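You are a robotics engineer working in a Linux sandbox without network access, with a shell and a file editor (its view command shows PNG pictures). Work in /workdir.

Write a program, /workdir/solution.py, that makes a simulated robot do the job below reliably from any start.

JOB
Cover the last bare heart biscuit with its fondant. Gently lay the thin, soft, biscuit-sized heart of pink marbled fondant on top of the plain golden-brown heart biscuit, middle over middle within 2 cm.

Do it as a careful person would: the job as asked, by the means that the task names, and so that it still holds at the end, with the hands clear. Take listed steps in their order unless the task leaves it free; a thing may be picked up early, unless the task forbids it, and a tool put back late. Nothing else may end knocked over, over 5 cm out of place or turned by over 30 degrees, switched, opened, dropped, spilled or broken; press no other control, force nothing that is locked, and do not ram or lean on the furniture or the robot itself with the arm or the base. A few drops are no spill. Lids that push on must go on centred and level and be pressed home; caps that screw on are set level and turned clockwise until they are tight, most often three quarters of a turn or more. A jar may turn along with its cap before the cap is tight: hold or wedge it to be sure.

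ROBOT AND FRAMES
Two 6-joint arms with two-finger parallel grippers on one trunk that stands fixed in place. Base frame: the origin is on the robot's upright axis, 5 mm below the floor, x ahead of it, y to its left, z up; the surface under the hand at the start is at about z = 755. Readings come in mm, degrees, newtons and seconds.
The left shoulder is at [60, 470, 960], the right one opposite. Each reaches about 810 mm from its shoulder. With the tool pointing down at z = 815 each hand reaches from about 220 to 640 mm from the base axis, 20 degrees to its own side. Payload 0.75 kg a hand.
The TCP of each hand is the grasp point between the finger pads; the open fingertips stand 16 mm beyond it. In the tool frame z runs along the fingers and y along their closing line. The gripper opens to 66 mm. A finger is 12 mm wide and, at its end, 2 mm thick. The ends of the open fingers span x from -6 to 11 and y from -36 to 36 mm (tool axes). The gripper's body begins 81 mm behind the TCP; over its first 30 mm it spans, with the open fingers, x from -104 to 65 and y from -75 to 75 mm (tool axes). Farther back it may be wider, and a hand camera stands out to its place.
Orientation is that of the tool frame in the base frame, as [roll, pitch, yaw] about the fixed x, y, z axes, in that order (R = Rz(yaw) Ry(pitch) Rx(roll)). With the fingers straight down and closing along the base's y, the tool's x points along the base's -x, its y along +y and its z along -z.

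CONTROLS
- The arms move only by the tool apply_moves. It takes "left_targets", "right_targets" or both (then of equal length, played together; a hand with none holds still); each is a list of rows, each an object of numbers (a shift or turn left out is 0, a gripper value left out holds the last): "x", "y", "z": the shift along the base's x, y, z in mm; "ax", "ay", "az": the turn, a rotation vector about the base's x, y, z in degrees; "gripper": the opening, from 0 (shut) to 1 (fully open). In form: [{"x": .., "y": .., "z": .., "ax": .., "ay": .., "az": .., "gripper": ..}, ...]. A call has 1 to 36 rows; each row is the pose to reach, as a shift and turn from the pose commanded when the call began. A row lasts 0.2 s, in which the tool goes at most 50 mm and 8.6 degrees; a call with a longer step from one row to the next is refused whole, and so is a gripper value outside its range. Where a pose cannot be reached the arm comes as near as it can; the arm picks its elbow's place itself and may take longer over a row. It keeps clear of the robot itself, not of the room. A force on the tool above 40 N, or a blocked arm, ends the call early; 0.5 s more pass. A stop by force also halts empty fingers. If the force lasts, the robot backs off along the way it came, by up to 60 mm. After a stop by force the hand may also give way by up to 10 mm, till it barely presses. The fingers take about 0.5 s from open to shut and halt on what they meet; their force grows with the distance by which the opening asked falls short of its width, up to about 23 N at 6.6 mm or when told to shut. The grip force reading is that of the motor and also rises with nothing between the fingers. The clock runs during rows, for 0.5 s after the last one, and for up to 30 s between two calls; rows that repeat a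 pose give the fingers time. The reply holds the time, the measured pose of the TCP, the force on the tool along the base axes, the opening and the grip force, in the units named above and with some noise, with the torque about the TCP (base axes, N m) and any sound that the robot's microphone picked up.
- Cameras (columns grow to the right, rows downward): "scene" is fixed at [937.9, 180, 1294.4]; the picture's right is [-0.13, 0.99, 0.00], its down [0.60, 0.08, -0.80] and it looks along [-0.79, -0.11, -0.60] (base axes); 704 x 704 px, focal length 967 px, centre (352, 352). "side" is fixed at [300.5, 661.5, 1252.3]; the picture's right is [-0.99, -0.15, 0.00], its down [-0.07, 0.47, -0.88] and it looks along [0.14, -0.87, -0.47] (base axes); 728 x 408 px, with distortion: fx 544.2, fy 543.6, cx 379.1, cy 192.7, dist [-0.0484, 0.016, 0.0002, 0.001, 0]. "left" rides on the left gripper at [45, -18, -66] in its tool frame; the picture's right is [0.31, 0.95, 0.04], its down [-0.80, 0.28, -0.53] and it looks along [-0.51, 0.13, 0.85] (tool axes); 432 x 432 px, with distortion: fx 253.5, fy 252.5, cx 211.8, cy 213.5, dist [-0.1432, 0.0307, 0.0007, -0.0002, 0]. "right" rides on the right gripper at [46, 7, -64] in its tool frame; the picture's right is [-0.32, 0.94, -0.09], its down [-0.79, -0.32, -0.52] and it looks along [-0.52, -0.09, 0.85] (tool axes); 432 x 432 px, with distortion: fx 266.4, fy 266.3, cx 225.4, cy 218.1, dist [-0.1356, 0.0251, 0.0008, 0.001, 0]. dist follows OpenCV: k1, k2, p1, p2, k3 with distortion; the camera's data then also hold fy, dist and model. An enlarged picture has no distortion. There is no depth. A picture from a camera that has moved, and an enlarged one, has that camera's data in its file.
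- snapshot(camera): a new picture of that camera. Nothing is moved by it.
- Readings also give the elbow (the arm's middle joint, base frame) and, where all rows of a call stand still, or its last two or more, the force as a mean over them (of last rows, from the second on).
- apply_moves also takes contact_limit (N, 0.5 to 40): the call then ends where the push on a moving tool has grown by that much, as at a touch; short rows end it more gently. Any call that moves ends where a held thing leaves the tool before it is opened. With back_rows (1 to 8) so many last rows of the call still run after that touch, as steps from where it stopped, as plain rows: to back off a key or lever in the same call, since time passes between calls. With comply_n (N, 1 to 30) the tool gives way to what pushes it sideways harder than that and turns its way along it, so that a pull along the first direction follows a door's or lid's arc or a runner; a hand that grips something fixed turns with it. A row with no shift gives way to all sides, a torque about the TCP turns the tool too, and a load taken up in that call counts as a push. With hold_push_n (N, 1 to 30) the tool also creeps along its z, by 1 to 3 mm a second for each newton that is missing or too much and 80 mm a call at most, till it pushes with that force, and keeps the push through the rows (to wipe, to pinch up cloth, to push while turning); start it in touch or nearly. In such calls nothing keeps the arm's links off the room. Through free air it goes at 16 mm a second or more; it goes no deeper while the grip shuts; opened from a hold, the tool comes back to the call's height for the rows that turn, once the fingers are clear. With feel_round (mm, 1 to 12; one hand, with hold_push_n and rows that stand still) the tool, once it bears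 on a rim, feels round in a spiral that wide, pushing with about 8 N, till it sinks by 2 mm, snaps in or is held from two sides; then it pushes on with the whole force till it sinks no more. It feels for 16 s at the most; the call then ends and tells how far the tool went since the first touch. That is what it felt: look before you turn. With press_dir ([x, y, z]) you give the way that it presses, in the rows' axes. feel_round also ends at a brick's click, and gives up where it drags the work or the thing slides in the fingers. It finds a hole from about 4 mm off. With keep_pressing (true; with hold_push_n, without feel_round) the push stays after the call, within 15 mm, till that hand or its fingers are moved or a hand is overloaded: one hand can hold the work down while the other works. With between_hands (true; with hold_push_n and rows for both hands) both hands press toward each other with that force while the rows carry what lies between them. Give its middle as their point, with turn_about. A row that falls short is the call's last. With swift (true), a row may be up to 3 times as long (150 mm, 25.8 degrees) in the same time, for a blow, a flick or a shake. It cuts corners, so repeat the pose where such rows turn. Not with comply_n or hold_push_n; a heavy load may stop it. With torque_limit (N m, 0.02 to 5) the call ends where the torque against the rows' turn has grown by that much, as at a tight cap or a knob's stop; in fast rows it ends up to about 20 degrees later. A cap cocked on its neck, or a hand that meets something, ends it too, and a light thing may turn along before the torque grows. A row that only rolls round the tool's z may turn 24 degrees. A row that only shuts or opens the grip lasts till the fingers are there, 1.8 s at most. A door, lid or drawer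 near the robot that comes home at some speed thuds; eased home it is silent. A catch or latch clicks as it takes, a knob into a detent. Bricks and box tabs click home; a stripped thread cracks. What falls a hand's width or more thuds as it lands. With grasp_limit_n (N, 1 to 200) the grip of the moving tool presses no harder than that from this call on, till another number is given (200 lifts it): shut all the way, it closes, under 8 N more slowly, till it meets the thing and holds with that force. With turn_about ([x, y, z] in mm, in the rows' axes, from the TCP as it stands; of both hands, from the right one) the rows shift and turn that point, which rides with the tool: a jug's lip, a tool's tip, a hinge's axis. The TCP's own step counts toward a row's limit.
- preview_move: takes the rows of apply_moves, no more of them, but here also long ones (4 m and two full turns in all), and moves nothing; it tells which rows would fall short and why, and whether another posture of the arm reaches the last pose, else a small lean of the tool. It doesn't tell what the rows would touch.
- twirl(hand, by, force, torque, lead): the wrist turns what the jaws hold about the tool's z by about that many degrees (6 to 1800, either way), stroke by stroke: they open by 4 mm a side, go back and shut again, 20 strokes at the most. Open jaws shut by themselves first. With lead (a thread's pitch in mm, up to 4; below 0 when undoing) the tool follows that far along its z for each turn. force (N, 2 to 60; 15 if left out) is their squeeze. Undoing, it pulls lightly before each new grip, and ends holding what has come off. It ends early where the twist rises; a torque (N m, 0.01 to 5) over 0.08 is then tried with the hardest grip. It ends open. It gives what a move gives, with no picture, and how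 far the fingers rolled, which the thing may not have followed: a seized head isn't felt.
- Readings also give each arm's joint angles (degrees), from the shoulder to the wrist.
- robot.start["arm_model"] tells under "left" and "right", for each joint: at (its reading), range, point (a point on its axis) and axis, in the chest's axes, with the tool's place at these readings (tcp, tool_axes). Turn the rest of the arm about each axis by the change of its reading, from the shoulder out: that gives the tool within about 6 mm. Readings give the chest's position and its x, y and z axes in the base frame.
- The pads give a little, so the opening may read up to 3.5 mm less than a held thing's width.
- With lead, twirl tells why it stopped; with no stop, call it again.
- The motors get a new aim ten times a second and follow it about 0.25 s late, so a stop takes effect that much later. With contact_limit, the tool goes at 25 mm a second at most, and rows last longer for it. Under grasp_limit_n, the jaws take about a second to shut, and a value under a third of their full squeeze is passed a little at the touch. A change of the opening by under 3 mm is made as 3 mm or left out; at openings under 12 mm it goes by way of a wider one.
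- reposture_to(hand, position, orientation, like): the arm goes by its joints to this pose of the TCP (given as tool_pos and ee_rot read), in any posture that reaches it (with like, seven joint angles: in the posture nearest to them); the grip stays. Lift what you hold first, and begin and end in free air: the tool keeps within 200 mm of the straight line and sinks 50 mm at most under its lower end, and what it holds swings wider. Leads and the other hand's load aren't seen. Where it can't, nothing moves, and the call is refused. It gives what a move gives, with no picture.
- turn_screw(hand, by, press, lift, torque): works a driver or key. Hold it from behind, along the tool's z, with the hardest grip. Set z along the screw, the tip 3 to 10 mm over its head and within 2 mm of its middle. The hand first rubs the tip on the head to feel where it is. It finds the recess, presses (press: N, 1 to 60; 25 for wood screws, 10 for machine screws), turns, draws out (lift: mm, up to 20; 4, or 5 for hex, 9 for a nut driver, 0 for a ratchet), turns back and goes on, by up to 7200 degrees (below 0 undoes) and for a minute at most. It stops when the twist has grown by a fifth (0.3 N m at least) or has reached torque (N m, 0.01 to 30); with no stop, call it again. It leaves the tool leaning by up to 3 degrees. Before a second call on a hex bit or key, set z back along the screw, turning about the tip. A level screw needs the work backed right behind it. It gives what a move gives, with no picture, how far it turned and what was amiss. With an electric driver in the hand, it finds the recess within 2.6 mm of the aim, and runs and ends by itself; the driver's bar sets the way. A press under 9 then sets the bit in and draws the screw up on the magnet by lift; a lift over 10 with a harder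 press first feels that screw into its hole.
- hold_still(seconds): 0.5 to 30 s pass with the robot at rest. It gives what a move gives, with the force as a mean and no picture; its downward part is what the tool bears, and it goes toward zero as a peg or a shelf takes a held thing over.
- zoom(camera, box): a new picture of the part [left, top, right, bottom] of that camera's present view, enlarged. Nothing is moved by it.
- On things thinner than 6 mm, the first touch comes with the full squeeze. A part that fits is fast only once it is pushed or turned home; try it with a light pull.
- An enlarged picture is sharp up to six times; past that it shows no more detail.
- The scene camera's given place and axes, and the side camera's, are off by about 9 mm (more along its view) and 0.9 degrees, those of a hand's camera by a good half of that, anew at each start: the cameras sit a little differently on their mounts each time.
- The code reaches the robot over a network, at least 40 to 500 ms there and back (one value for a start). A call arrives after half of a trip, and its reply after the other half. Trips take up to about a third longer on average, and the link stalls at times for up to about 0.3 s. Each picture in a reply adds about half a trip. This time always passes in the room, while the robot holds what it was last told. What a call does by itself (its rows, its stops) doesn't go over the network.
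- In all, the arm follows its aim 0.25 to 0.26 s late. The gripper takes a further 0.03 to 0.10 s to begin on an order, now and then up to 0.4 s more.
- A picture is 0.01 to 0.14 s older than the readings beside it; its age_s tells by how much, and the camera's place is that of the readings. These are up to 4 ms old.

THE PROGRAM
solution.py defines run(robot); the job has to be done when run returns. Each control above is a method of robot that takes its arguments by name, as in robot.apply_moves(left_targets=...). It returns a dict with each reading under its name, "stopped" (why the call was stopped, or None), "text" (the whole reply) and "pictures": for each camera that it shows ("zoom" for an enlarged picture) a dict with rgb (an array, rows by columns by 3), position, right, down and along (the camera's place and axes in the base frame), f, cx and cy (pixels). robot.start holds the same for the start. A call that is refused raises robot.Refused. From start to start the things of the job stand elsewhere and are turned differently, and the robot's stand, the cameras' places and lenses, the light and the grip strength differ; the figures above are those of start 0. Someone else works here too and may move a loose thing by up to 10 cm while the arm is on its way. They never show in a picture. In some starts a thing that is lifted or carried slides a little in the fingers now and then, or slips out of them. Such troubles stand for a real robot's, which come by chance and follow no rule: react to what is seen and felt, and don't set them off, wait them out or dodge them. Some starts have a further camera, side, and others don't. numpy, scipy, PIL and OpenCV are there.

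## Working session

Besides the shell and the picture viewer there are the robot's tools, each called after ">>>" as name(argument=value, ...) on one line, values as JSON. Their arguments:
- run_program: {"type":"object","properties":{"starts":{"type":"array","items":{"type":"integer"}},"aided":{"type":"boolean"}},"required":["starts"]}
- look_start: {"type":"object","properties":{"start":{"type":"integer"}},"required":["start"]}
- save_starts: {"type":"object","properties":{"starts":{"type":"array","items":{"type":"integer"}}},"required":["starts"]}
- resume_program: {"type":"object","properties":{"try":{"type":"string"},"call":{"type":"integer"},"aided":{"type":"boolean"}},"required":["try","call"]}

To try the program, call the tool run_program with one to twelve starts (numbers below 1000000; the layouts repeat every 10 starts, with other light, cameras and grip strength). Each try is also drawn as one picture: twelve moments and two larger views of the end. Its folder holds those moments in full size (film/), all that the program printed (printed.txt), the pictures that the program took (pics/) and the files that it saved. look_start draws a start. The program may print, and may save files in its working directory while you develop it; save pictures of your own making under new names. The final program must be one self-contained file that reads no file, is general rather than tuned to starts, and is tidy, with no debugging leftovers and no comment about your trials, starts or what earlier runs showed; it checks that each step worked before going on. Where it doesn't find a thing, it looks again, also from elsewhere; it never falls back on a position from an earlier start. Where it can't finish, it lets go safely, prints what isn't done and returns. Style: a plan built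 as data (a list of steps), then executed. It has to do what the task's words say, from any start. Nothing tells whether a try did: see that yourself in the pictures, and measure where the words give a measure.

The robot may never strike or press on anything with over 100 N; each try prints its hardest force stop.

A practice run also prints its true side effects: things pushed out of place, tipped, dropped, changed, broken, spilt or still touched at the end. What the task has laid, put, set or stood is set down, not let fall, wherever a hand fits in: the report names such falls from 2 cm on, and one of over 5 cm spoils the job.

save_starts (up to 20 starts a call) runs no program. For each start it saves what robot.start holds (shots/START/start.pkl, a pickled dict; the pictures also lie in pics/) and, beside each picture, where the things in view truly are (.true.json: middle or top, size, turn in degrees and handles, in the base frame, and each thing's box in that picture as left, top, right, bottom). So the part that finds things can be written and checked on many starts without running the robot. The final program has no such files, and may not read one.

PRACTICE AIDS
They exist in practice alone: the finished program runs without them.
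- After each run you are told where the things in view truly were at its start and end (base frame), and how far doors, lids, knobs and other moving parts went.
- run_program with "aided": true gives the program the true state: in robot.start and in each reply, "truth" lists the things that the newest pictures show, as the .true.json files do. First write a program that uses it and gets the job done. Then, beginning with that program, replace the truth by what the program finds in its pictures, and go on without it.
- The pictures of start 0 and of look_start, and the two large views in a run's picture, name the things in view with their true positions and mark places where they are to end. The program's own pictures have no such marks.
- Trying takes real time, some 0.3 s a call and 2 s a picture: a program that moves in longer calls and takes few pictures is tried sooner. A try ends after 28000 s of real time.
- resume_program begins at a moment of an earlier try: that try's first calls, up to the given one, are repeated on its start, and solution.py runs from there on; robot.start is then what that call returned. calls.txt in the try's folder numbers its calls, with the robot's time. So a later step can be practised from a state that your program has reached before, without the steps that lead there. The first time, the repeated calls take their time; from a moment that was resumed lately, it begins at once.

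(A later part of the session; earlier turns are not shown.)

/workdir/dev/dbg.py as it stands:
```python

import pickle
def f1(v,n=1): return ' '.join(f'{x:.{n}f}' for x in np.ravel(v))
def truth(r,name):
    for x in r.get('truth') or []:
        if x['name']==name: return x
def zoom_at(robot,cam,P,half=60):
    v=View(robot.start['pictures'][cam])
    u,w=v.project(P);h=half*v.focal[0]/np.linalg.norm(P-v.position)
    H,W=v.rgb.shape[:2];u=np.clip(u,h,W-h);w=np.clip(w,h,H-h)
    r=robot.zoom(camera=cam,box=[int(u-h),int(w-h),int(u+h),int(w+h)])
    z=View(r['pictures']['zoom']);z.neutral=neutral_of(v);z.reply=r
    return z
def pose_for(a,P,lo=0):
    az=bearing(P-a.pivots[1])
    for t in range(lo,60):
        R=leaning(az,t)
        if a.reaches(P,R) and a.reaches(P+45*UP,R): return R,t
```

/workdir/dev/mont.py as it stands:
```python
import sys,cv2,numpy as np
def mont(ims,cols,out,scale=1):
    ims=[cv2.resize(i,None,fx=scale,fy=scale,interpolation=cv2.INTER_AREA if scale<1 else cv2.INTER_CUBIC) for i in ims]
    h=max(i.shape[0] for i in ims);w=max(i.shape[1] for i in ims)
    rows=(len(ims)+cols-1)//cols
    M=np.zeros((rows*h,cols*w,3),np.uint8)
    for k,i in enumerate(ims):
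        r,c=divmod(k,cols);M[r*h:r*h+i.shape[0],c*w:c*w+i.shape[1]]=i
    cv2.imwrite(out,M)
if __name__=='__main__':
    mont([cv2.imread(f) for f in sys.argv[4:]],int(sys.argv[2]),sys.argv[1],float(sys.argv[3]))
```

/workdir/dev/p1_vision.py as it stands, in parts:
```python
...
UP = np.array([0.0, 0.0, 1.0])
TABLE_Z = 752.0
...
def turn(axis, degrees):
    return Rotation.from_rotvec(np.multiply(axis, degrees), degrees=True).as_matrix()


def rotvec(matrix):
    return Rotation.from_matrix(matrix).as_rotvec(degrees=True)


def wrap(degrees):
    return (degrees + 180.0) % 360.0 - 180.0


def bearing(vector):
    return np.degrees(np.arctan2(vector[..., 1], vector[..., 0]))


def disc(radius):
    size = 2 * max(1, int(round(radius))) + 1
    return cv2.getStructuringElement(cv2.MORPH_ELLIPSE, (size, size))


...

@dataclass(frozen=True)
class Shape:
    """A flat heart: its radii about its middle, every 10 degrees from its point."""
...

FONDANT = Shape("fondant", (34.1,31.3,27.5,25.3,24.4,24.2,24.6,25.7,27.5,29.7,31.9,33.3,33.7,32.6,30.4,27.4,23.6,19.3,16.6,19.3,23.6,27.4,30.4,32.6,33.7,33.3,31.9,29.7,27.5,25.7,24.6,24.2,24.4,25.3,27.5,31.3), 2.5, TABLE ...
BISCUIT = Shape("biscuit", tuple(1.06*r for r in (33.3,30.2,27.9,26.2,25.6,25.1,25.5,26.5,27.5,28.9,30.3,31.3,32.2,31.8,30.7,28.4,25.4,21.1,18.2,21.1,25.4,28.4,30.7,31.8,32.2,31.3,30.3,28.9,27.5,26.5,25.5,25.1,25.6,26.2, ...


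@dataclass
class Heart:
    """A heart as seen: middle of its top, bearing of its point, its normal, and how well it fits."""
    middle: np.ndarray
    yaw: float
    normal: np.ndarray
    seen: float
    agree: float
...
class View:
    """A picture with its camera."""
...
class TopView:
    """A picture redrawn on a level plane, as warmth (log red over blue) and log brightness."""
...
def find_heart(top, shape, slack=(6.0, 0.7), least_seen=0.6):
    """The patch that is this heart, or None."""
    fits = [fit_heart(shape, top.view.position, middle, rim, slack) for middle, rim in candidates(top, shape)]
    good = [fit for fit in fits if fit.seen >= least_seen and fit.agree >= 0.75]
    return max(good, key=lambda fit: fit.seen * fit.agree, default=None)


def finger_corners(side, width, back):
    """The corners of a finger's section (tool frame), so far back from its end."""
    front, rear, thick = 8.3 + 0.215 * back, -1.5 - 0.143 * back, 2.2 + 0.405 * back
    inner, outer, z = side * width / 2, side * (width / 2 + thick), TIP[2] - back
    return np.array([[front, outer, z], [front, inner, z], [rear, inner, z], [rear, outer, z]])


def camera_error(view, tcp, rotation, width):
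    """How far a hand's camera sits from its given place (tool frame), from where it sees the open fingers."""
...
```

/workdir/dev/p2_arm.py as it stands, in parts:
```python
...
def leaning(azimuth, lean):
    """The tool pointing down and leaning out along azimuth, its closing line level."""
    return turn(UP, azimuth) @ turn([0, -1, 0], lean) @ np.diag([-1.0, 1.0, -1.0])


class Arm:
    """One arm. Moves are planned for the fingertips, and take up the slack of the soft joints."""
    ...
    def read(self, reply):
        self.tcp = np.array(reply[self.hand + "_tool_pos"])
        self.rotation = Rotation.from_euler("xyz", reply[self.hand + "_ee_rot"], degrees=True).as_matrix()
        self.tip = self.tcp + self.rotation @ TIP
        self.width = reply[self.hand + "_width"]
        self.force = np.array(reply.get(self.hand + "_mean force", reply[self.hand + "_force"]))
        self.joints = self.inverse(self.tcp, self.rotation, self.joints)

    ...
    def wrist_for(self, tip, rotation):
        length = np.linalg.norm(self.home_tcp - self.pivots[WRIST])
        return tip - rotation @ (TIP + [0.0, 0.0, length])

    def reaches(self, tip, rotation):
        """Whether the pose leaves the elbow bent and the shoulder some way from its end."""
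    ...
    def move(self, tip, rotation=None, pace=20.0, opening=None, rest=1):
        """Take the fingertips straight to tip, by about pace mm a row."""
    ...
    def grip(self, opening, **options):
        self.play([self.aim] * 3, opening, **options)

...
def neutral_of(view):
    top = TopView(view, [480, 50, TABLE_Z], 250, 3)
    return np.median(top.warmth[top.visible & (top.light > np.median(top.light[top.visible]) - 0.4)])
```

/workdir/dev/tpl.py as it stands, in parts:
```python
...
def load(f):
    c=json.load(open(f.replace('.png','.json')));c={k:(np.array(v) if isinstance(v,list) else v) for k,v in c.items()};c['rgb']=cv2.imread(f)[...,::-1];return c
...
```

View /workdir/dev/m.png

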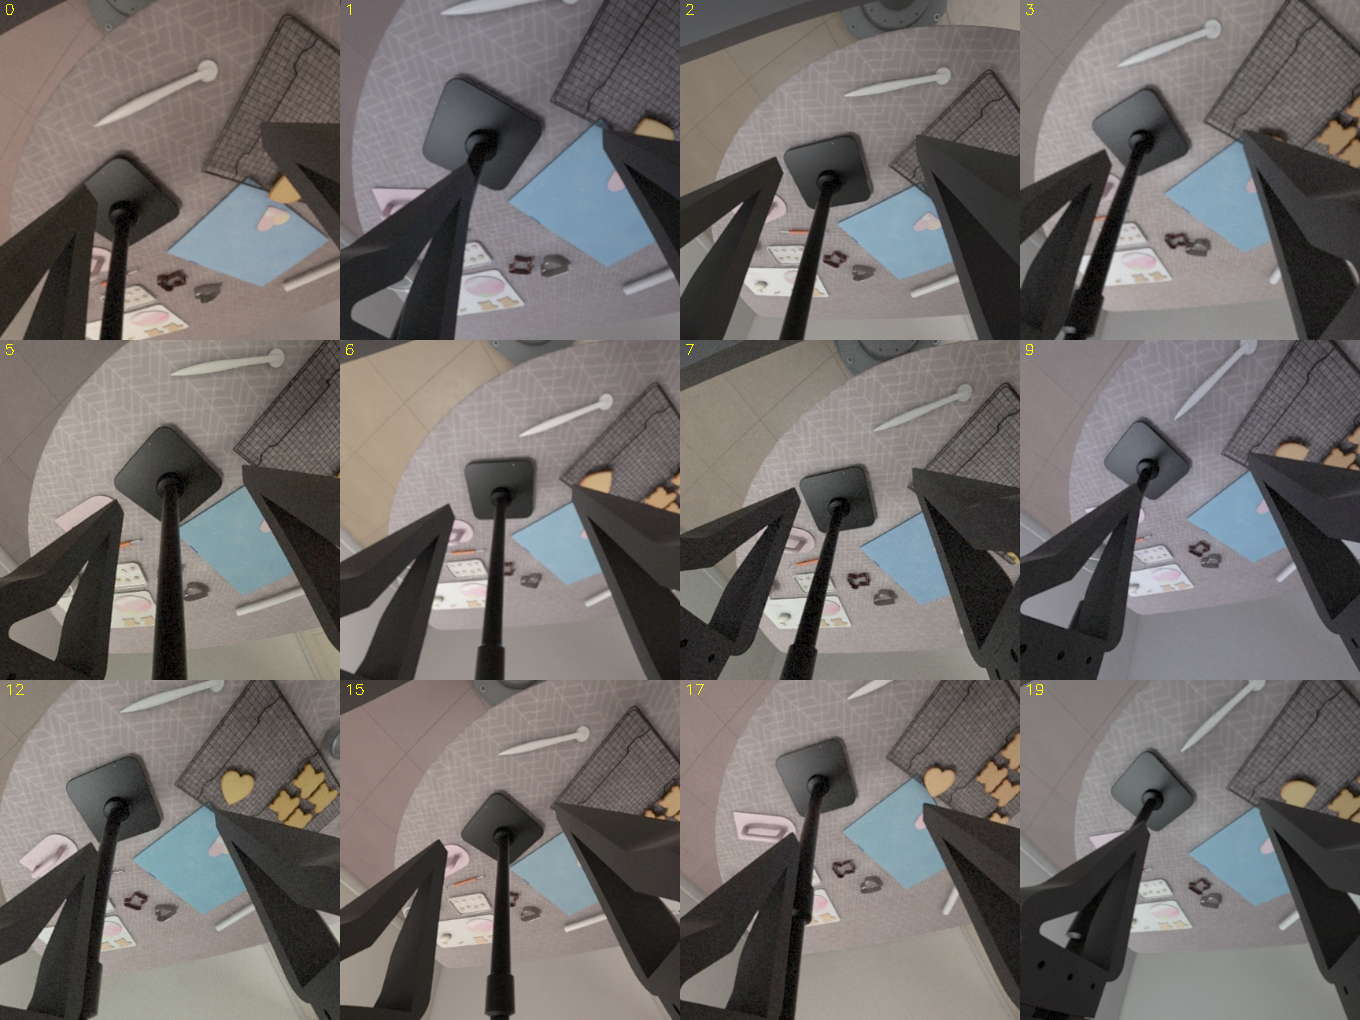

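```bash
cd /workdir; python3 - <<'E'
import re
p='dev/p1_vision.py';s=open(p).read()
a=s.index('FONDANT = Shape');b=s.index('@dataclass\nclass Heart')
s=s[:a]+'''FONDANT = Shape("fondant", (
    35.2, 31.9, 27.2, 25.6, 24.7, 24.3, 24.7, 25.6, 27.3, 29.6, 31.9, 33.3, 33.4, 32.4, 30.0, 26.6, 22.4, 18.1,
    15.6, 19.8, 24.2, 27.5, 30.5, 32.9, 34.0, 33.8, 32.2, 29.8, 27.5, 25.7, 24.5, 23.8, 23.8, 24.8, 27.1, 30.3,
), 2.5, TABLE_Z + 9.0)
BISCUIT = Shape("biscuit", (
    34.9, 31.4, 29.0, 27.5, 27.0, 26.9, 27.3, 28.3, 29.6, 31.4, 32.8, 34.0, 34.2, 33.5, 32.0, 29.8, 26.9, 22.2,
    18.2, 21.4, 25.9, 29.6, 32.5, 34.6, 35.3, 34.9, 33.8, 31.8, 29.5, 27.7, 26.5, 26.1, 26.5, 27.5, 29.2, 31.6,
), 4.0, TABLE_Z + 23.0)


'''+s[b:]
s+='''

def find_stand(view):
    """Where the phone stand's pole rises from its dark foot, or None."""
    cell = 4.0
    top = TopView(view, [560, 0, TABLE_Z + 10], 440, cell)
    if top.visible.mean() < 0.1:
        return None
    solid = ndimage.grey_closing(top.light, size=3)
    dark = top.visible & (solid < np.median(solid[top.visible]) - 0.45)

    def count(mask, radius):
        return cv2.filter2D(mask.astype(np.float32), -1, disc(radius / cell), borderType=cv2.BORDER_CONSTANT)

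    foot = count(dark, 60) / (count(top.visible, 60) + 100)
    around = (count(dark, 115) - count(dark, 85) + 50) / (count(top.visible, 115) - count(top.visible, 85) + 100)
    score = (foot - around) * (top.points[..., 0] > 280)
    best = np.unravel_index(score.argmax(), score.shape)
    find_stand.score = score[best]
    return top.points[best] if score[best] > 0.45 else None
'''
open(p,'w').write(s)
E
cat > dev/t_stand.py <<'E'
import json,pickle,glob,sys,cv2,time
exec(open('dev/p1_vision.py').read()+open('dev/p2_arm.py').read())
np.set_printoptions(precision=0,suppress=True,linewidth=200)
for i in range(20):
    s=pickle.load(open(f'shots/{i}/start.pkl','rb'))
    T={t['name']:t for t in json.load(open(f'shots/{i}/pics/000_scene.true.json'))['things']}
    print(i,end=' ')
    for cam in('right','left','scene','side'):
        t=time.time();v=View(s['pictures'][cam])
        if cam in('left','right'):
            R=Rotation.from_euler('xyz',s[cam+'_ee_rot'],degrees=True).as_matrix();tcp=np.array(s[cam+'_tool_pos'])
            sh,_=camera_error(v,tcp,R,66);v.position+=R@sh
            for side in(-1,1): v.screens.append(np.vstack([finger_corners(side,66,b) for b in(0,68)])@R.T+tcp)
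        find_stand.score=0;p=find_stand(v)
        print('|',cam,None if p is None else (p-T['phone stand']['centre'])[:2],'%.2f'%find_stand.score,end=' ')
    print('  start',np.array(s['right_tool_pos']),np.array(s['left_tool_pos']))
E
python3 dev/t_stand.py
```

```text
0 | right [-6.  4.] 0.77 | left [ 2. 60.] 0.56 | scene [-6. 28.] 0.77 | side [-6.  4.] 0.71   start [284. -59. 956.] [ 351.  229. 1049.]
1 | right [ 8. 11.] 0.70 | left [-112.  339.] 0.49 | scene [-4. 11.] 0.75 | side [-20.  23.] 0.76   start [ 400. -120.  951.] [ 374.  186. 1010.]
2 | right [ 10. -20.] 0.72 | left None 0.30 | scene [-2.  4.] 0.77 | side [-6. 16.] 0.79   start [ 285. -210.  986.] [ 348.   66. 1033.]
3 | right [ -4. -13.] 0.77 | left None 0.44 | scene [-4. 11.] 0.76 | side [  4. -21.] 0.79   start [ 343.  -85. 1021.] [387. 158. 957.]
4 | right [-22.  -6.] 0.78 | left None 0.26 | scene [2. 2.] 0.56 | side [-6. -2.] 0.80   start [ 323. -144. 1042.] [384. 165. 946.]
5 | right [ 3. 11.] 0.76 | left [-85. 263.] 0.62 | scene [15. -5.] 0.74 | side [11. -1.] 0.73   start [ 376. -177.  979.] [333. 120. 982.]
6 | right [-25. -14.] 0.80 | left None 0.35 | scene [-5. 22.] 0.80 | side [-1. 14.] 0.72   start [ 306. -179. 1010.] [373. 190. 997.]
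7 | right [ 5. -7.] 0.78 | left None 0.39 | scene [13. -3.] 0.77 | side [17. 21.] 0.81   start [ 309. -172.  994.] [ 324.  142. 1015.]
8 | right [-9. 30.] 0.73 | left None 0.37 | scene [ 3. 14.] 0.76 | side [ 3. 10.] 0.77   start [ 340.  -97. 1000.] [ 365.  205. 1047.]
9 | right [ 2. 15.] 0.66 | left None 0.34 | scene [ 22. -17.] 0.81 | side [ 2. 15.] 0.81   start [ 320. -151.  986.] [ 330.  130. 1014.]
10 | right [-2.  4.] 0.76 | left None 0.27 | scene [ 2. 24.] 0.81 | side [10. 12.] 0.79   start [ 283.  -64. 1053.] [436. 302. 994.]
11 | right [4. 7.] 0.75 | left [-40.  51.] 0.65 | scene [12.  3.] 0.76 | side [24.  3.] 0.76   start [ 321. -151. 1036.] [ 322.  148. 1043.]
12 | right [  6. -28.] 0.79 | left [-54. 256.] 0.58 | scene [-18.  16.] 0.76 | side [ 2. 20.] 0.78   start [ 359. -212. 1017.] [ 280.   77. 1049.]
13 | right [-12. -17.] 0.78 | left [ 4. -9.] 0.57 | scene [-8. 11.] 0.46 | side [-4. -5.] 0.76   start [ 330. -127.  979.] [ 324.  143. 1025.]
14 | right [-18.  -6.] 0.79 | left None 0.24 | scene [ 2. 18.] 0.78 | side [-2. -2.] 0.79   start [ 332. -122.  984.] [367. 200. 985.]
15 | right [-1. 11.] 0.76 | left None 0.36 | scene [15.  7.] 0.76 | side [23. 19.] 0.45   start [ 319. -155. 1020.] [392. 147. 966.]
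16 | right [-24. -14.] 0.79 | left None 0.36 | scene [  4. -10.] 0.78 | side [-8. 10.] 0.75   start [ 303. -184.  976.] [393. 142. 965.]
17 | right [  9. -19.] 0.79 | left None 0.32 | scene [ 9. 13.] 0.77 | side [17. 17.] 0.81   start [ 374. -184. 1049.] [375. 184. 952.]
18 | right [-9. 30.] 0.79 | left [-21.   6.] 0.75 | scene [-13.  10.] 0.72 | side [-1. 30.] 0.75   start [ 335. -109. 1002.] [ 321.  151. 1039.]
19 | right [ 2. 15.] 0.63 | left None 0.33 | scene [-14.   7.] 0.78 | side [2. 3.] 0.81   start [ 325. -140. 1011.] [ 334.  119. 1035.]
```

```bash
cd /workdir; python3 - <<'E'
import json,glob
seen={}
for s in range(10):
  for f in glob.glob(f'shots/{s}/pics/*.true.json'):
    for t in json.load(open(f))['things']:
        if 'foot_top_z' in t: seen.setdefault(t['name'],(t['centre'],t['size']))
for k,v in seen.items(): print(k,v)
E
```

```text
plain heart biscuit ([483.0, 80.0, 776.0], [65.0, 62.0, 6.0])
stitching wheel ([293.0, -69.0, 760.0], [150.0, 13.0, 10.0])
phone stand ([426.0, -168.0, 977.0], [140.0, 133.0, 443.0])
teddy bear biscuit ([422.0, 223.0, 776.0], [69.0, 69.0, 6.0])
water pot ([342.0, 269.0, 772.0], [62.0, 60.0, 33.0])
cooling rack ([445.0, 164.0, 764.0], [362.0, 208.0, 18.0])
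water brush ([408.0, 429.0, 760.0], [164.0, 9.0, 9.0])
lustre dust pot ([526.0, 408.0, 761.0], [44.0, 44.0, 11.0])
fondant smoother ([513.0, -306.0, 779.0], [140.0, 76.0, 50.0])
fondant board ([633.0, 24.0, 759.0], [307.0, 204.0, 7.0])
dusting brush ([637.0, 364.0, 752.0], [164.0, 9.0, 9.0])
ball tool ([571.0, -367.0, 756.0], [126.0, 10.0, 10.0])
```

View /workdir/shots/2/pics/000_side.png

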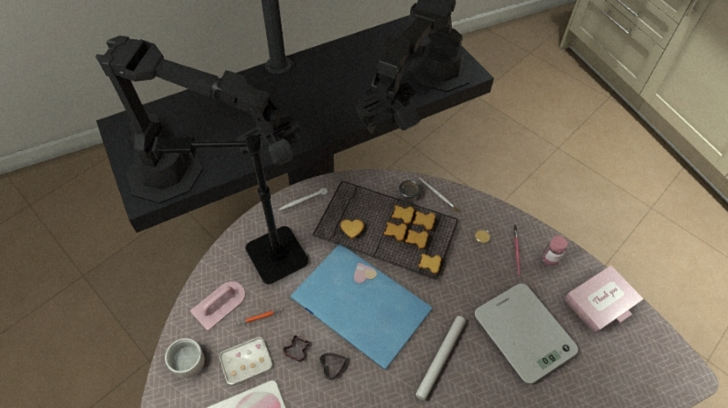

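```bash
cd /workdir; cat > dev/e8.py <<'E'
PINCH=14
def clearance(a,tip,R,pole):
    s=a.pivots[1][:2];w=a.wrist_for(tip,R)[:2];t=np.clip((pole[:2]-s)@(w-s)/((w-s)@(w-s)),0,1)
    return np.linalg.norm(s+t*(w-s)-pole[:2])
def posture(a,P,pole):
    az=bearing(P-a.pivots[1])
    for lean in range(0,52,2):
        for side in sorted(range(-60,61,10),key=abs):
            R=leaning(az+side,lean)
            if a.reaches(P,R) and a.reaches(P+50*UP,R) and clearance(a,P,R,pole)>95: return az+side,lean
def run(robot):
    arms=[Arm(robot,h) for h in('left','right')];data=[]
    tf,tb=truth(robot.start,'fondant heart'),truth(robot.start,'plain heart biscuit')
    F=np.array(tf['centre'][:2]+[tf['top_z']]);B=np.array(tb['centre'])+3*UP;pole=np.array(truth(robot.start,'phone stand')['centre'])
    ps=[posture(a,F,pole) for a in arms];print(ps,[posture(a,B,pole) for a in arms])
    a,b=arms if ps[0] and (not ps[1] or ps[0][1]<=ps[1][1]+4) else arms[::-1]
    print(a.hand)
    v=View(robot.start['pictures'][a.hand]);a.neutral=neutral_of(v)
    a.camera_shift,s=camera_error(v,a.tcp,a.rotation,a.width);print('cam',f1(a.camera_shift),s,a.neutral)
    b.move(np.array([230,b.tip[1]+(40 if b.hand=='left' else 0),990]));b.move(np.array([220,250*np.sign(b.pivots[1][1]),990]))
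    def go(P,R,**k):
        a.move(P,R,**k);print('  miss',f1(a.tip-P),'|',f1(rotvec(a.rotation@R.T)),'lag',f1(a.aim-a.joints),'Fz',a.force[2])
    def look(tag,P):
        v=a.look();data.append(dict(view=v.__dict__,P=P,tag=tag,tip=a.tip,R=a.rotation,w=a.width));return v
    def see(sh,P,tag):
        h=find_heart(TopView(look(tag,P),P,90,.5),sh,(8,3),.4)
        if h: print(tag,'err',f1(h.middle-P),'yaw %.1f'%h.yaw,'n',f1(np.degrees(h.normal[:2])),f1([h.seen,h.agree,h.rms],2),'h %.1f'%((a.tip-h.middle)@h.normal))
        else: print(tag,'none')
        return h
    def spy(tag):
        for cam in('scene','side'):
            if cam in robot.start['pictures']:
                r=zoom_at(robot,cam,a.tip-10*UP,65).reply
                t=truth(r,'fondant heart')
        print(tag,'TRUE',t and (t['centre'],t['top_z'],[c[2] for c in t['corners']]),'tip',f1(a.tip));return r
    def touch(P,R,sh=None):
        z0=a.tip[2];f0=a.force[2];cmd=0
        for i in range(25):
            a.move(a.tip-1.2*UP,rest=2);cmd+=1.2;stall=cmd-(z0-a.tip[2])
            print('   t',f1(a.tip-P),'stall %.1f dF %.1f'%(stall,a.force[2]-f0),f1(a.force[:2]))
            if stall>3 and a.force[2]-f0>2.2:break
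    if a.hand=='right': go(np.array([min(a.tip[0],340),pole[1]+200,950]),a.rotation)
    R=leaning(*posture(a,F,pole))
    go(F+75*UP,R,opening=PINCH);go(F+45*UP,R,pace=8);h=see(FONDANT,F,'f45')
    R=turn(np.cross(UP,h.normal),0)@R
    y=R[:,1];tilt=np.degrees(np.arcsin(a.rotation[:,1]@h.normal));print('closing line off level',tilt)
    R=turn(np.cross(h.normal,a.rotation[:,1]),tilt)@a.rotation
    go(h.middle+22*UP,R,pace=6);h=see(FONDANT,F,'f22') or h
    print('closing line off level',np.degrees(np.arcsin(a.rotation[:,1]@h.normal)))
    go(h.middle+6*UP,R,pace=3,rest=2)
    touch(h.middle,R);see(FONDANT,F,'f0');spy('touch')
    Rp=a.rotation;point=Rp.T@turn(UP,h.yaw)[:,0];azp=bearing(Rp[:,1])
    a.grip(0,grasp_limit_n=4);a.grip(0);print('w',a.width);look('shut',F)
    go(a.tip+12*UP,a.rotation,pace=3);go(h.middle+48*UP,R,pace=6);look('held',F);r=spy('held')
    tb=truth(robot.snapshot(camera='scene'),'plain heart biscuit') or tb;B=np.array(tb['centre'])+3*UP
    delta=wrap(tb['yaw']-76-h.yaw);az,lean=posture(a,B,pole)
    roll=np.clip(wrap(az+90-(azp+delta)),-160,160);print('delta',delta,'roll',roll)
    R0=leaning(az,lean);R=R0@turn(UP,roll);print('q6',a.joints[5])
    off=-R[:,0]*[1,1,0];off/=np.linalg.norm(off)
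    go(B+45*UP,R0);look('over',B)
    go(B+45*UP+50*off,R);go(B+40*UP+50*off,R,pace=6);g=see(BISCUIT,B,'b50');spy('aside')
    G=g.middle if g else B
    go(G+32*UP,R,pace=8);see(BISCUIT,B,'b0')
    go(G+18*UP,R,pace=4);go(G+8*UP,R,pace=3,rest=2);touch(G,R);spy('down')
    a.grip(PINCH+2);a.grip(PINCH+2);spy('open')
    go(a.tip+12*UP,a.rotation,pace=3);go(G+50*UP+15*off,R,pace=8);look('laid',G)
    go(G+150*UP,R0);zoom_at(robot,'scene',B,50);r=zoom_at(robot,'side',B,50).reply;print(truth(r,'fondant heart'),B)
    pickle.dump(data,open('data.pkl','wb'))
E
cat dev/p1_vision.py dev/p2_arm.py dev/dbg.py dev/e8.py > solution.py
```

```text
(no output)
```

>>> run_program(starts=[0,2,4], aided=true)

```text
start 0: the program ran to its end; ended at 73 s after 62 calls; force stops 0; side effects: none; picture: runs/009_start0/film.png
truly, at the start (base frame, mm): fondant heart middle [559.0, 58.0, 764.0]; plain heart biscuit middle [483.0, 80.0, 776.0], turned -9.0 degrees; stitching wheel middle [293.0, -69.0, 760.0], turned -85.0 degrees; toothed wheel middle [286.0, 2.0, 759.0], turned to -0.0 degrees (shut 0.0, open 360.0); phone stand middle [426.0, -168.0, 977.0], turned 19.0 degrees; teddy bear biscuit middle [422.0, 223.0, 776.0], turned 96.0 degrees; water pot middle [342.0, 269.0, 772.0], turned 98.0 degrees; teddy bear biscuit middle [461.0, 272.0, 776.0], turned 96.0 degrees; cooling rack middle [445.0, 164.0, 764.0], turned 49.0 degrees; teddy bear biscuit middle [468.0, 182.0, 776.0], turned 96.0 degrees; teddy bear biscuit middle [510.0, 229.0, 776.0], turned 96.0 degrees; water brush middle [408.0, 429.0, 760.0], turned 52.0 degrees; teddy bear biscuit middle [591.0, 233.0, 776.0], turned 96.0 degrees; lustre dust pot middle [526.0, 408.0, 761.0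], turned 152.0 degrees; fondant smoother middle [513.0, -306.0, 779.0], turned 62.0 degrees; fondant board middle [633.0, 24.0, 759.0], turned 33.0 degrees
truly, at the end (base frame, mm): fondant heart middle [480.0, 84.0, 781.0]; plain heart biscuit middle [484.0, 80.0, 776.0], turned -9.0 degrees; teddy bear biscuit middle [468.0, 182.0, 776.0], turned 96.0 degrees; cooling rack middle [445.0, 164.0, 764.0], turned 49.0 degrees; teddy bear biscuit middle [510.0, 229.0, 776.0], turned 96.0 degrees; teddy bear biscuit middle [422.0, 223.0, 776.0], turned 96.0 degrees; fondant board middle [633.0, 24.0, 759.0], turned 33.0 degrees; teddy bear biscuit middle [591.0, 233.0, 776.0], turned 96.0 degrees; teddy bear biscuit middle [461.0, 272.0, 776.0], turned 96.0 degrees; phone stand middle [426.0, -168.0, 977.0], turned 19.0 degrees; toothed wheel middle [286.0, 2.0, 759.0], turned to -0.0 degrees (shut 0.0, open 360.0); water pot middle [342.0, 269.0, 772.0], turned 98.0 degrees; stitching wheel middle [293.0, -69.0, 760.0], turned -85.0 degrees; teddy bear cutter middle [660.0, -172.0, 763.0], turned 61.0 degrees; heart cutter middle [753.0, -119.0, 765.0], turned 144.0 degrees; dusting brush middle [603.0, 397.0, 760.0], turned 108.0 degrees
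truly, parts that move: toothed wheel turns from 0 (shut) to 360 (open) degrees: -0 at the start, -0 to -0 on the way, -0 at the end
.9 1.3 0.6 Fz 4.78
   t 2.8 -2.6 9.3 stall 1.4 dF -0.5 1.8 -0.9
   t 2.7 -2.4 7.4 stall 0.7 dF 0.1 3.7 -2.3
   t 2.7 -2.4 7.4 stall 1.9 dF -0.3 4.9 -3.7
   t 2.3 -2.4 4.9 stall 0.6 dF -0.8 -4.9 4.1
   t 2.3 -2.0 1.8 stall -1.3 dF -0.9 -21.8 18.3
   t 2.2 -1.9 1.8 stall -0.1 dF 0.1 -11.0 9.8
   t 2.4 -2.0 1.7 stall 1.0 dF 0.5 -8.8 8.2
   t 2.8 -2.6 1.8 stall 2.3 dF 0.3 0.8 0.2
   t 3.0 -2.8 1.4 stall 3.1 dF 0.5 0.5 0.1
   t 3.0 -2.9 0.8 stall 3.7 dF 1.5 -4.0 4.1
   t 3.5 -3.3 0.4 stall 4.5 dF 2.0 1.0 -0.4
   t 3.4 -3.3 0.1 stall 5.4 dF 2.1 -7.8 7.3
   t 3.9 -3.9 -0.4 stall 6.1 dF 3.0 -19.7 17.1
f0 none
touch TRUE ([560.0, 57.0, 764.0], 767.0, [763.0, 764.0, 763.0, 765.0]) tip 564.3 58.7 759.9
w 0.0
  miss -2.5 1.3 -5.1 | 0.2 0.6 0.0 lag 0.3 -1.4 -2.3 -0.7 1.7 0.4 Fz -8.1
  miss -2.5 2.6 -5.5 | 0.4 1.0 -0.3 lag 0.2 -1.7 -2.6 -0.8 1.3 0.7 Fz -8.4
held TRUE ([556.0, 61.0, 795.0], 809.0, [782.0, 791.0, 794.0, 789.0]) tip 557.9 65.2 802.9
delta 88.82607746314488 roll -91.79124707524107
q6 -0.7309916246988912
  miss 0.4 1.3 1.3 | 0.0 -0.3 0.3 lag 0.5 -1.1 -2.6 -0.6 1.8 0.7 Fz -5.0
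  miss 1.7 -2.6 2.1 | 1.1 -1.1 0.1 lag -0.5 -1.7 -0.9 1.0 0.3 -0.3 Fz -2.2
  miss 0.3 0.2 -0.2 | 0.1 0.0 0.1 lag -0.5 -1.9 -0.7 1.1 0.1 -0.7 Fz -1.2
b50 err 5.3 9.4 -3.1 yaw -85.7 n -0.3 0.0 0.83 0.81 0.32 h 42.8
aside TRUE ([508.0, 115.0, 805.0], 822.0, [800.0, 802.0, 800.0, 805.0]) tip 516.0 118.0 818.8
  miss -1.0 0.4 0.6 | 0.1 0.2 0.2 lag -0.2 -1.8 -0.8 1.1 -0.1 -0.6 Fz -3.7
b0 none
  miss -0.3 -0.9 -0.7 | -0.3 -0.0 -0.1 lag -0.2 0.8 -1.0 0.9 0.3 -0.8 Fz 5.0
  miss -0.7 0.5 -0.8 | 0.2 0.1 -0.2 lag -0.3 0.8 -1.1 0.7 0.3 -0.3 Fz 4.78
   t -0.1 0.4 5.9 stall -0.1 dF 0.4 1.0 -0.5
   t -0.4 0.5 5.0 stall 0.2 dF 0.5 -7.4 5.5
   t 0.0 0.2 4.8 stall 1.2 dF 0.7 -3.5 3.1
   t 0.7 -0.0 4.3 stall 1.9 dF 1.7 0.4 -0.3
   t 1.0 -0.3 4.0 stall 2.8 dF 2.3 2.7 -2.1
   t 1.1 -0.3 3.8 stall 3.8 dF 2.5 4.7 -3.7
down TRUE ([483.0, 82.0, 781.0], 783.0, [780.0, 780.0, 780.0, 780.0]) tip 489.4 89.1 779.7
open TRUE ([481.0, 84.0, 781.0], 783.0, [781.0, 781.0, 781.0, 780.0]) tip 489.8 89.0 779.7
  miss -0.8 0.2 -2.7 | 0.2 0.4 0.0 lag -0.3 -1.9 -1.5 0.9 0.7 -0.5 Fz -7.2
  miss 0.9 0.8 -0.5 | -0.2 0.1 -0.2 lag -0.4 -1.9 -1.7 1.0 0.9 -0.4 Fz -8.1
  miss -3.3 0.5 -5.9 | -0.6 1.4 -0.1 lag 0.2 0.6 -2.7 -0.7 1.3 -0.3 Fz -0.1
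{'name': 'fondant heart', 'centre': [480.0, 84.0, 781.0], 'corners': [[449.0, 75.0, 781.0], [498.0, 54.0, 780.0], [503.0, 111.0, 781.0], [483.0, 116.0, 780.0]], 'top_z': 783.0} [483.  80. 779.]

start 2: the program ran to its end; ended at 89 s after 67 calls; force stops 0; side effects: none; picture: runs/009_start2/film.png
truly, at the start (base frame, mm): fondant heart middle [575.0, -98.0, 761.0]; plain heart biscuit middle [440.0, -65.0, 773.0], turned 49.0 degrees; phone stand middle [414.0, -280.0, 979.0], turned 3.0 degrees; stitching wheel middle [279.0, -145.0, 757.0], turned -89.0 degrees; toothed wheel middle [279.0, -74.0, 756.0], turned to -0.0 degrees (shut 0.0, open 360.0); water pot middle [405.0, 144.0, 769.0], turned 75.0 degrees; teddy bear biscuit middle [466.0, 87.0, 773.0], turned 86.0 degrees; phone stand arm middle [377.0, -361.0, 1219.0], turned to 0.0 degrees (shut 0.0, open 170.0); cooling rack middle [479.0, 25.0, 761.0], turned 40.0 degrees; teddy bear biscuit middle [505.0, 40.0, 773.0], turned 86.0 degrees; teddy bear biscuit middle [512.0, 130.0, 773.0], turned 86.0 degrees; water brush middle [446.0, 222.0, 757.0], turned 14.0 degrees; teddy bear biscuit middle [554.0, 79.0, 773.0], turned 86.0 degrees; phone clamp middle [329.0, -458.0, 1211.0], slid to -0.0 (shut 0.0, open 27.0); teddy bear biscuit middle [635.0, 70.0, 773.0], turned 86.0 degrees; fondant smoother middle [477.0, -466.0, 776.0], turned 108.0 degrees
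truly, at the end (base frame, mm): fondant heart middle [442.0, -64.0, 778.0]; plain heart biscuit middle [440.0, -65.0, 773.0], turned 49.0 degrees; cooling rack middle [479.0, 25.0, 761.0], turned 40.0 degrees; teddy bear biscuit middle [505.0, 40.0, 773.0], turned 86.0 degrees; teddy bear biscuit middle [466.0, 87.0, 773.0], turned 86.0 degrees; teddy bear biscuit middle [554.0, 79.0, 773.0], turned 86.0 degrees; toothed wheel middle [279.0, -74.0, 756.0], turned to -0.0 degrees (shut 0.0, open 360.0); phone stand middle [414.0, -280.0, 979.0], turned 3.0 degrees; teddy bear biscuit middle [512.0, 130.0, 773.0], turned 86.0 degrees; stitching wheel middle [279.0, -145.0, 757.0], turned -89.0 degrees; water pot middle [405.0, 144.0, 769.0], turned 75.0 degrees; teddy bear biscuit middle [635.0, 70.0, 773.0], turned 86.0 degrees; fondant board middle [643.0, -143.0, 756.0], turned 24.0 degrees; water brush middle [446.0, 222.0, 757.0], turned 14.0 degrees; ball tool middle [560.0, -390.0, 757.0], turned 82.0 degrees; lustre dust pot middle [626.0, 250.0, 758.0], turned 37.0 degrees
truly, parts that move: toothed wheel turns from 0 (shut) to 360 (open) degrees: -0 at the start, -0 to -0 on the way, -0 at the end; phone stand arm turns from 0 (shut) to 170 (open) degrees: 0 at the start, 0 to 0 on the way, 0 at the end; phone clamp slides from 0 (shut) to 27 (open) mm: -0 at the start, -0 to -0 on the way, -0 at the end
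3.2 0.2 5.0 stall 1.2 dF 0.7 1.6 2.1
   t 3.4 0.5 3.9 stall 1.3 dF 0.3 0.8 1.1
   t 3.1 0.2 2.3 stall 0.9 dF 0.6 -3.1 -2.2
   t 3.1 0.1 1.7 stall 1.5 dF 1.5 -9.8 -9.0
   t 3.3 0.1 1.2 stall 2.2 dF 2.0 -11.3 -9.6
   t 3.6 0.2 0.4 stall 2.6 dF 2.5 -15.7 -14.0
   t 3.8 0.3 0.1 stall 3.5 dF 3.0 -17.4 -15.5
f0 err 4.5 -3.9 0.1 yaw 174.9 n 1.3 2.3 0.53 1.00 0.25 h -0.3
touch TRUE ([575.0, -98.0, 761.0], 763.0, [760.0, 761.0, 761.0, 761.0]) tip 584.6 -103.4 761.7
w 0.0
  miss -2.9 -1.4 -5.9 | -0.3 0.9 -0.0 lag -0.1 -1.7 -2.4 0.2 1.4 -0.4 Fz -8.3
  miss -0.7 0.7 -1.3 | -0.2 0.2 0.0 lag 0.1 -2.1 -1.8 0.2 1.0 -0.2 Fz -8.3
held TRUE ([572.0, -96.0, 797.0], 809.0, [787.0, 792.0, 794.0, 791.0]) tip 580.1 -103.0 808.3
delta 156.5479369463979 roll -95.70039514753279
q6 61.42448097911779
  miss 1.1 0.9 1.9 | 0.5 0.4 -0.5 lag 0.4 0.3 -1.1 -0.4 0.5 -0.3 Fz -1.3
  miss 0.2 0.3 0.6 | -1.0 0.6 0.3 lag 0.3 -3.4 2.2 -0.6 -2.5 -0.0 Fz -5.3
  miss -1.4 0.1 -0.0 | -0.0 0.1 0.1 lag 0.2 -3.3 2.0 -0.4 -2.5 0.4 Fz -3.8
b50 none
aside TRUE ([399.0, -31.0, 806.0], 819.0, [799.0, 798.0, 799.0, 804.0]) tip 398.9 -34.5 816.0
  miss 0.8 0.6 0.4 | 0.1 0.0 -0.2 lag 0.0 -1.0 1.5 -0.9 -2.6 0.0 Fz 2.4
b0 none
  miss -0.4 -1.4 -0.8 | -0.3 -0.2 0.3 lag 0.3 -0.8 1.8 -0.5 -2.3 0.2 Fz 5.2
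  miss 0.9 1.7 2.3 | 0.2 -0.2 -0.1 lag 0.2 -0.8 1.4 -0.3 -2.5 0.4 Fz 3.41
   t 0.6 1.8 8.5 stall -0.6 dF -0.7 -13.0 -14.1
   t 0.7 1.8 7.8 stall -0.1 dF 0.1 -11.2 -12.7
   t 0.6 2.0 6.3 stall -0.4 dF -0.2 -11.1 -12.5
   t 0.6 1.9 4.8 stall -0.7 dF 0.3 -10.7 -12.4
   t 0.9 1.9 3.6 stall -0.7 dF 0.1 -11.2 -12.7
   t 0.9 2.2 3.0 stall -0.1 dF 0.4 -10.1 -11.6
   t 1.0 2.0 1.6 stall -0.3 dF 0.4 -11.6 -13.3
   t 1.1 2.1 1.3 stall 0.6 dF 0.5 -10.9 -12.9
   t 1.5 3.0 1.4 stall 1.9 dF 1.2 -3.9 -5.0
   t 1.5 3.2 0.7 stall 2.4 dF 1.9 -7.7 -10.1
   t 2.4 3.9 0.5 stall 3.4 dF 2.1 -1.5 -2.4
   t 2.5 4.1 0.1 stall 4.2 dF 3.1 -4.3 -5.8
down TRUE ([445.0, -60.0, 778.0], 780.0, [779.0, 777.0, 778.0, 779.0]) tip 442.5 -60.9 776.1
open TRUE ([442.0, -63.0, 778.0], 780.0, [778.0, 777.0, 777.0, 778.0]) tip 442.1 -60.5 776.1
  miss -2.6 -2.6 -4.9 | -0.7 0.6 0.0 lag 0.2 -3.4 1.5 -0.5 -2.2 0.4 Fz -7.2
  miss 1.1 -0.7 0.0 | 0.0 -0.1 -0.1 lag 0.3 -3.4 1.4 -0.7 -2.0 0.4 Fz -7.7
  miss 2.2 1.9 -2.5 | 1.0 -0.5 0.0 lag 0.1 -0.2 -0.2 -0.8 0.1 0.6 Fz -3.9
{'name': 'fondant heart', 'centre': [442.0, -64.0, 778.0], 'corners': [[403.0, -66.0, 777.0], [447.0, -94.0, 778.0], [477.0, -46.0, 777.0], [439.0, -41.0, 778.0]], 'top_z': 780.0} [440. -65. 776.]

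start 4: the program ran to its end; ended at 83 s after 59 calls; force stops 0; side effects: none; picture: runs/009_start4/film.png
truly, at the start (base frame, mm): fondant heart middle [581.0, 9.0, 756.0]; plain heart biscuit middle [500.0, 38.0, 769.0], turned 18.0 degrees; teddy bear biscuit middle [444.0, 175.0, 769.0], turned 96.0 degrees; water pot middle [323.0, 214.0, 764.0], turned 94.0 degrees; cooling rack middle [467.0, 115.0, 757.0], turned 49.0 degrees; teddy bear biscuit middle [490.0, 134.0, 769.0], turned 96.0 degrees; teddy bear biscuit middle [483.0, 224.0, 769.0], turned 96.0 degrees; phone stand arm middle [447.0, -267.0, 1179.0], turned to 0.0 degrees (shut 0.0, open 170.0); teddy bear biscuit middle [532.0, 181.0, 769.0], turned 96.0 degrees; phone stand middle [458.0, -186.0, 957.0], turned 20.0 degrees; water brush middle [466.0, 354.0, 752.0], turned 4.0 degrees; teddy bear biscuit middle [613.0, 185.0, 769.0], turned 96.0 degrees; stitching wheel middle [315.0, -112.0, 753.0], turned -66.0 degrees; toothed wheel middle [287.0, -47.0, 752.0], turned to -0.0 degrees (shut 0.0, open 360.0); lustre dust pot middle [546.0, 419.0, 753.0], turned 116.0 degrees; dusting brush middle [637.0, 364.0, 752.0], turned 120.0 degrees
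truly, at the end (base frame, mm): fondant heart middle [501.0, 73.0, 772.0]; plain heart biscuit middle [499.0, 38.0, 769.0], turned 18.0 degrees; cooling rack middle [467.0, 115.0, 757.0], turned 49.0 degrees; teddy bear biscuit middle [490.0, 134.0, 769.0], turned 96.0 degrees; teddy bear biscuit middle [532.0, 181.0, 769.0], turned 96.0 degrees; teddy bear biscuit middle [444.0, 175.0, 769.0], turned 96.0 degrees; teddy bear biscuit middle [483.0, 224.0, 769.0], turned 96.0 degrees; teddy bear biscuit middle [613.0, 185.0, 769.0], turned 96.0 degrees; fondant board middle [655.0, -25.0, 751.0], turned 33.0 degrees; phone stand middle [458.0, -186.0, 957.0], turned 20.0 degrees; phone stand arm middle [447.0, -267.0, 1179.0], turned to 0.0 degrees (shut 0.0, open 170.0); toothed wheel middle [287.0, -47.0, 752.0], turned to -0.0 degrees (shut 0.0, open 360.0); stitching wheel middle [315.0, -112.0, 753.0], turned -66.0 degrees; water pot middle [323.0, 214.0, 764.0], turned 94.0 degrees; water brush middle [466.0, 354.0, 752.0], turned 4.0 degrees; heart cutter middle [778.0, -144.0, 758.0], turned 102.0 degrees
truly, parts that move: phone stand arm turns from 0 (shut) to 170 (open) degrees: 0 at the start, 0 to 0 on the way, 0 at the end; toothed wheel turns from 0 (shut) to 360 (open) degrees: -0 at the start, -0 to -0 on the way, -0 at the end
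5 -1.3 -1.6 0.4 1.5 Fz 4.1
f22 err 1.5 -0.3 1.2 yaw -175.4 n 0.7 0.7 1.00 1.00 0.28 h 22.8
closing line off level -0.07582486233278511
  miss -1.4 1.8 -1.6 | 0.1 0.3 -0.1 lag 0.2 0.8 -1.1 -1.9 0.5 1.9 Fz 4.79
   t -1.7 1.7 2.7 stall -0.5 dF 0.3 2.3 -2.2
   t -1.8 2.1 1.6 stall -0.4 dF 1.6 -9.0 7.7
   t -1.6 2.0 1.4 stall 0.6 dF 1.6 -6.0 5.2
   t -1.8 2.2 0.3 stall 0.7 dF 3.3 -16.9 14.2
   t -1.2 1.8 0.2 stall 1.8 dF 3.2 -11.3 10.0
   t -0.9 1.3 0.2 stall 2.9 dF 3.3 -8.1 6.8
   t -0.9 1.3 -0.1 stall 3.8 dF 4.7 -15.7 13.1
f0 none
touch TRUE ([581.0, 9.0, 757.0], 759.0, [756.0, 756.0, 757.0, 757.0]) tip 581.6 10.0 759.1
w 0.0
  miss -2.1 2.6 -10.4 | 0.7 1.1 0.4 lag 0.3 -2.3 -0.8 -2.0 0.5 1.7 Fz -8.7
  miss 3.0 -3.2 6.7 | -0.2 -0.6 -0.1 lag 0.5 -2.7 0.0 -1.7 -0.3 1.5 Fz -6.1
held TRUE ([580.0, 7.0, 798.0], 813.0, [807.0, 782.0, 791.0, 797.0]) tip 585.5 5.5 813.9
delta 117.39495995310807 roll -120.00328426410901
q6 -1.3368306971310289
  miss 0.0 1.8 1.5 | 0.1 -0.6 0.5 lag 0.4 0.9 -1.7 -1.1 0.8 0.9 Fz -1.6
  miss 1.7 -1.1 0.0 | 1.5 -0.7 0.5 lag -0.5 -2.5 0.9 1.3 -1.2 -0.8 Fz -3.7
  miss 0.1 0.7 0.0 | 0.1 -0.3 0.1 lag -0.6 -2.3 0.5 1.6 -0.8 -1.3 Fz -4.4
b50 none
aside TRUE ([504.0, 68.0, 776.0], 791.0, [768.0, 773.0, 768.0, 772.0]) tip 512.9 87.0 812.0
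  miss 0.1 1.0 0.4 | 0.2 0.0 -0.4 lag -0.2 0.2 -0.3 1.3 -0.5 -0.6 Fz 1.0
b0 none
  miss -1.4 2.1 -2.8 | 0.5 0.6 0.1 lag -0.2 -0.1 0.8 1.3 -1.7 -0.6 Fz 3.9
  miss 1.6 -1.6 2.6 | -0.4 -0.4 -0.0 lag -0.2 0.1 0.9 1.3 -1.4 -0.9 Fz 4.92
   t 1.3 -1.9 8.6 stall -0.8 dF 0.1 3.3 -2.3
   t 1.0 -1.6 8.1 stall -0.1 dF 0.1 0.9 -0.2
   t 1.3 -2.3 7.1 stall 0.1 dF 0.0 4.1 -3.0
   t 1.3 -2.3 7.1 stall 1.3 dF -0.0 4.7 -3.6
   t 0.8 -2.2 4.9 stall 0.3 dF 0.3 4.6 -4.1
   t 0.1 -2.0 3.9 stall 0.5 dF 0.1 -8.8 9.5
   t 0.2 -2.1 3.6 stall 1.4 dF 1.5 -6.7 6.8
   t 0.7 -2.5 3.4 stall 2.4 dF 1.8 -8.9 9.2
   t 0.9 -2.6 3.1 stall 3.3 dF 2.9 -12.3 12.6
down TRUE ([506.0, 71.0, 773.0], 786.0, [768.0, 772.0, 767.0, 770.0]) tip 500.9 35.4 775.1
open TRUE ([501.0, 73.0, 772.0], 785.0, [772.0, 773.0, 768.0, 769.0]) tip 501.8 35.0 776.6
  miss 0.6 -0.8 -2.6 | 0.2 0.1 -0.0 lag -0.3 -2.7 1.0 1.5 -1.4 -1.2 Fz -6.5
  miss -1.3 1.2 -2.9 | -0.2 0.2 0.1 lag -0.5 -2.5 0.8 1.5 -0.6 -1.1 Fz -4.9
  miss -4.5 3.2 -2.7 | -1.5 1.2 -1.1 lag 0.5 -2.1 -0.2 -1.0 0.1 0.1 Fz -3.0
{'name': 'fondant heart', 'centre': [501.0, 73.0, 772.0], 'corners': [[487.0, 44.0, 774.0], [507.0, 39.0, 773.0], [525.0, 94.0, 768.0], [477.0, 93.0, 769.0]], 'top_z': 785.0} [500.  38. 772.]
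```

```bash
cd /workdir; cat > dev/v.py <<'E'
import sys;sys.path.insert(0,'/workdir/dev')
from mont import *
import glob,os
# v.py runglob picglob size cols [slice]
ds=sorted(glob.glob('/workdir/runs/'+sys.argv[1]));size=int(sys.argv[3]);cols=int(sys.argv[4])
ims=[]
for d in ds:
  fs=sorted(f for g in sys.argv[2].split(',') for f in glob.glob(d+'/'+(g if '/' in g else 'pics/*'+g+'*')+'.png') if '/000_' not in f)
  if len(sys.argv)>5: fs=eval('fs['+sys.argv[5]+']') if ':' in sys.argv[5] else [fs[int(i)] for i in sys.argv[5].split(',') if -len(fs)<=int(i)<len(fs)]
  for f in fs:
    i=cv2.imread(f);k=size/max(i.shape);i=cv2.resize(i,None,fx=k,fy=k,interpolation=cv2.INTER_AREA)
    i=(255*(i/255.)**float(os.environ.get('GA',0.8))).astype(np.uint8)
    cv2.putText(i,os.path.basename(d).replace('start','')+' '+os.path.basename(f)[:-4],(4,14),0,.45,(0,255,255),1);ims.append(i)
mont(ims,cols,'/workdir/dev/m.png');print(len(ims))
E
python3 dev/v.py 009_start4 '' 260 6; head -12 runs/009_start*/printed.txt
```

```text
22
==> runs/009_start0/printed.txt <==
[(np.float64(-39.55046630731175), 18), None] [(np.float64(-42.68236816252841), 0), (np.float64(52.44298897926509), 32)]
left
cam 1.6 -1.3 -2.4 0.7472484881490584 0.17308807
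  miss -4.7 4.8 -15.3 | 0.5 1.5 -0.1 lag 0.1 1.3 -3.2 -0.6 1.5 0.4 Fz -1.4
  miss -1.9 0.0 -4.7 | 0.4 0.7 -0.1 lag 0.4 0.5 -1.4 -1.0 0.0 0.7 Fz 2.5
f45 err 1.2 5.6 -4.6 yaw -173.8 n 2.1 -3.0 1.00 1.00 0.21 h 45.1
closing line off level -1.0770275920920067
  miss 1.9 -1.1 4.4 | -0.6 -0.5 0.1 lag 0.1 1.0 -1.8 -1.1 0.7 0.4 Fz 4.7
f22 err 1.4 4.6 -4.6 yaw -173.8 n 1.8 -2.6 0.92 1.00 0.20 h 26.4
closing line off level -0.012615867076602543
  miss 2.6 -2.2 3.1 | -0.5 -0.8 -0.0 lag 0.4 1.2 -2.6 -0.9 1.3 0.6 Fz 4.78
   t 2.8 -2.6 9.3 stall 1.4 dF -0.5 1.8 -0.9

==> runs/009_start2/printed.txt <==
[None, (np.float64(-14.135125061886), 26)] [(np.float64(-54.63087455725531), 20), (np.float64(46.85372703542936), 0)]
right
cam -7.3 1.3 8.3 0.8107388888662069 0.0901382
  miss -0.4 -1.0 -7.3 | -0.8 0.3 0.1 lag 0.1 0.6 -0.8 0.3 0.5 0.2 Fz -3.6
  miss -2.1 -0.9 -6.3 | -0.4 0.7 0.1 lag -0.2 0.1 -1.0 -0.3 0.4 0.1 Fz 1.0
  miss 0.2 0.0 -0.6 | 0.3 -0.5 0.4 lag -0.2 0.8 -1.6 0.1 1.2 0.1 Fz 4.8
f45 err 5.6 -7.4 -0.3 yaw 176.5 n -0.1 2.8 1.00 1.00 0.19 h 45.0
closing line off level 3.0077727898481537
  miss -0.8 0.1 0.1 | -0.0 0.1 -0.3 lag -0.3 0.7 -2.4 0.1 1.6 -0.4 Fz 1.0
f22 err 5.8 -5.7 -0.4 yaw 176.5 n -0.9 3.2 0.97 1.00 0.20 h 22.0
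closing line off level 0.23186583055493712
  miss 2.7 0.0 3.8 | 0.4 -0.6 -0.3 lag -0.2 1.0 -2.3 0.3 1.2 -0.5 Fz 4.04

==> runs/009_start4/printed.txt <==
[(np.float64(-41.50358613804941), 36), (np.float64(22.594990741294602), 48)] [(np.float64(-44.474365393542385), 10), (np.float64(49.102796923242025), 26)]
left
cam -2.8 3.5 8.4 0.8268844301936019 0.10732031
  miss -3.3 3.0 -13.8 | 0.2 1.4 -0.4 lag 0.2 0.6 -1.4 -1.5 0.1 1.2 Fz 3.6
  miss -0.5 -0.3 -0.6 | 0.1 -0.2 -0.3 lag 0.4 0.7 -0.8 -1.8 0.4 1.8 Fz 5.4
f45 err 1.2 -1.0 1.1 yaw -175.5 n 0.9 0.5 1.00 1.00 0.22 h 43.3
closing line off level 1.1232780875045083
  miss 0.7 -1.2 1.0 | -0.2 -0.1 0.0 lag 0.1 0.5 -1.3 -1.6 0.4 1.5 Fz 4.1
f22 err 1.5 -0.3 1.2 yaw -175.4 n 0.7 0.7 1.00 1.00 0.28 h 22.8
closing line off level -0.07582486233278511
  miss -1.4 1.8 -1.6 | 0.1 0.3 -0.1 lag 0.2 0.8 -1.1 -1.9 0.5 1.9 Fz 4.79
   t -1.7 1.7 2.7 stall -0.5 dF 0.3 2.3 -2.2
```

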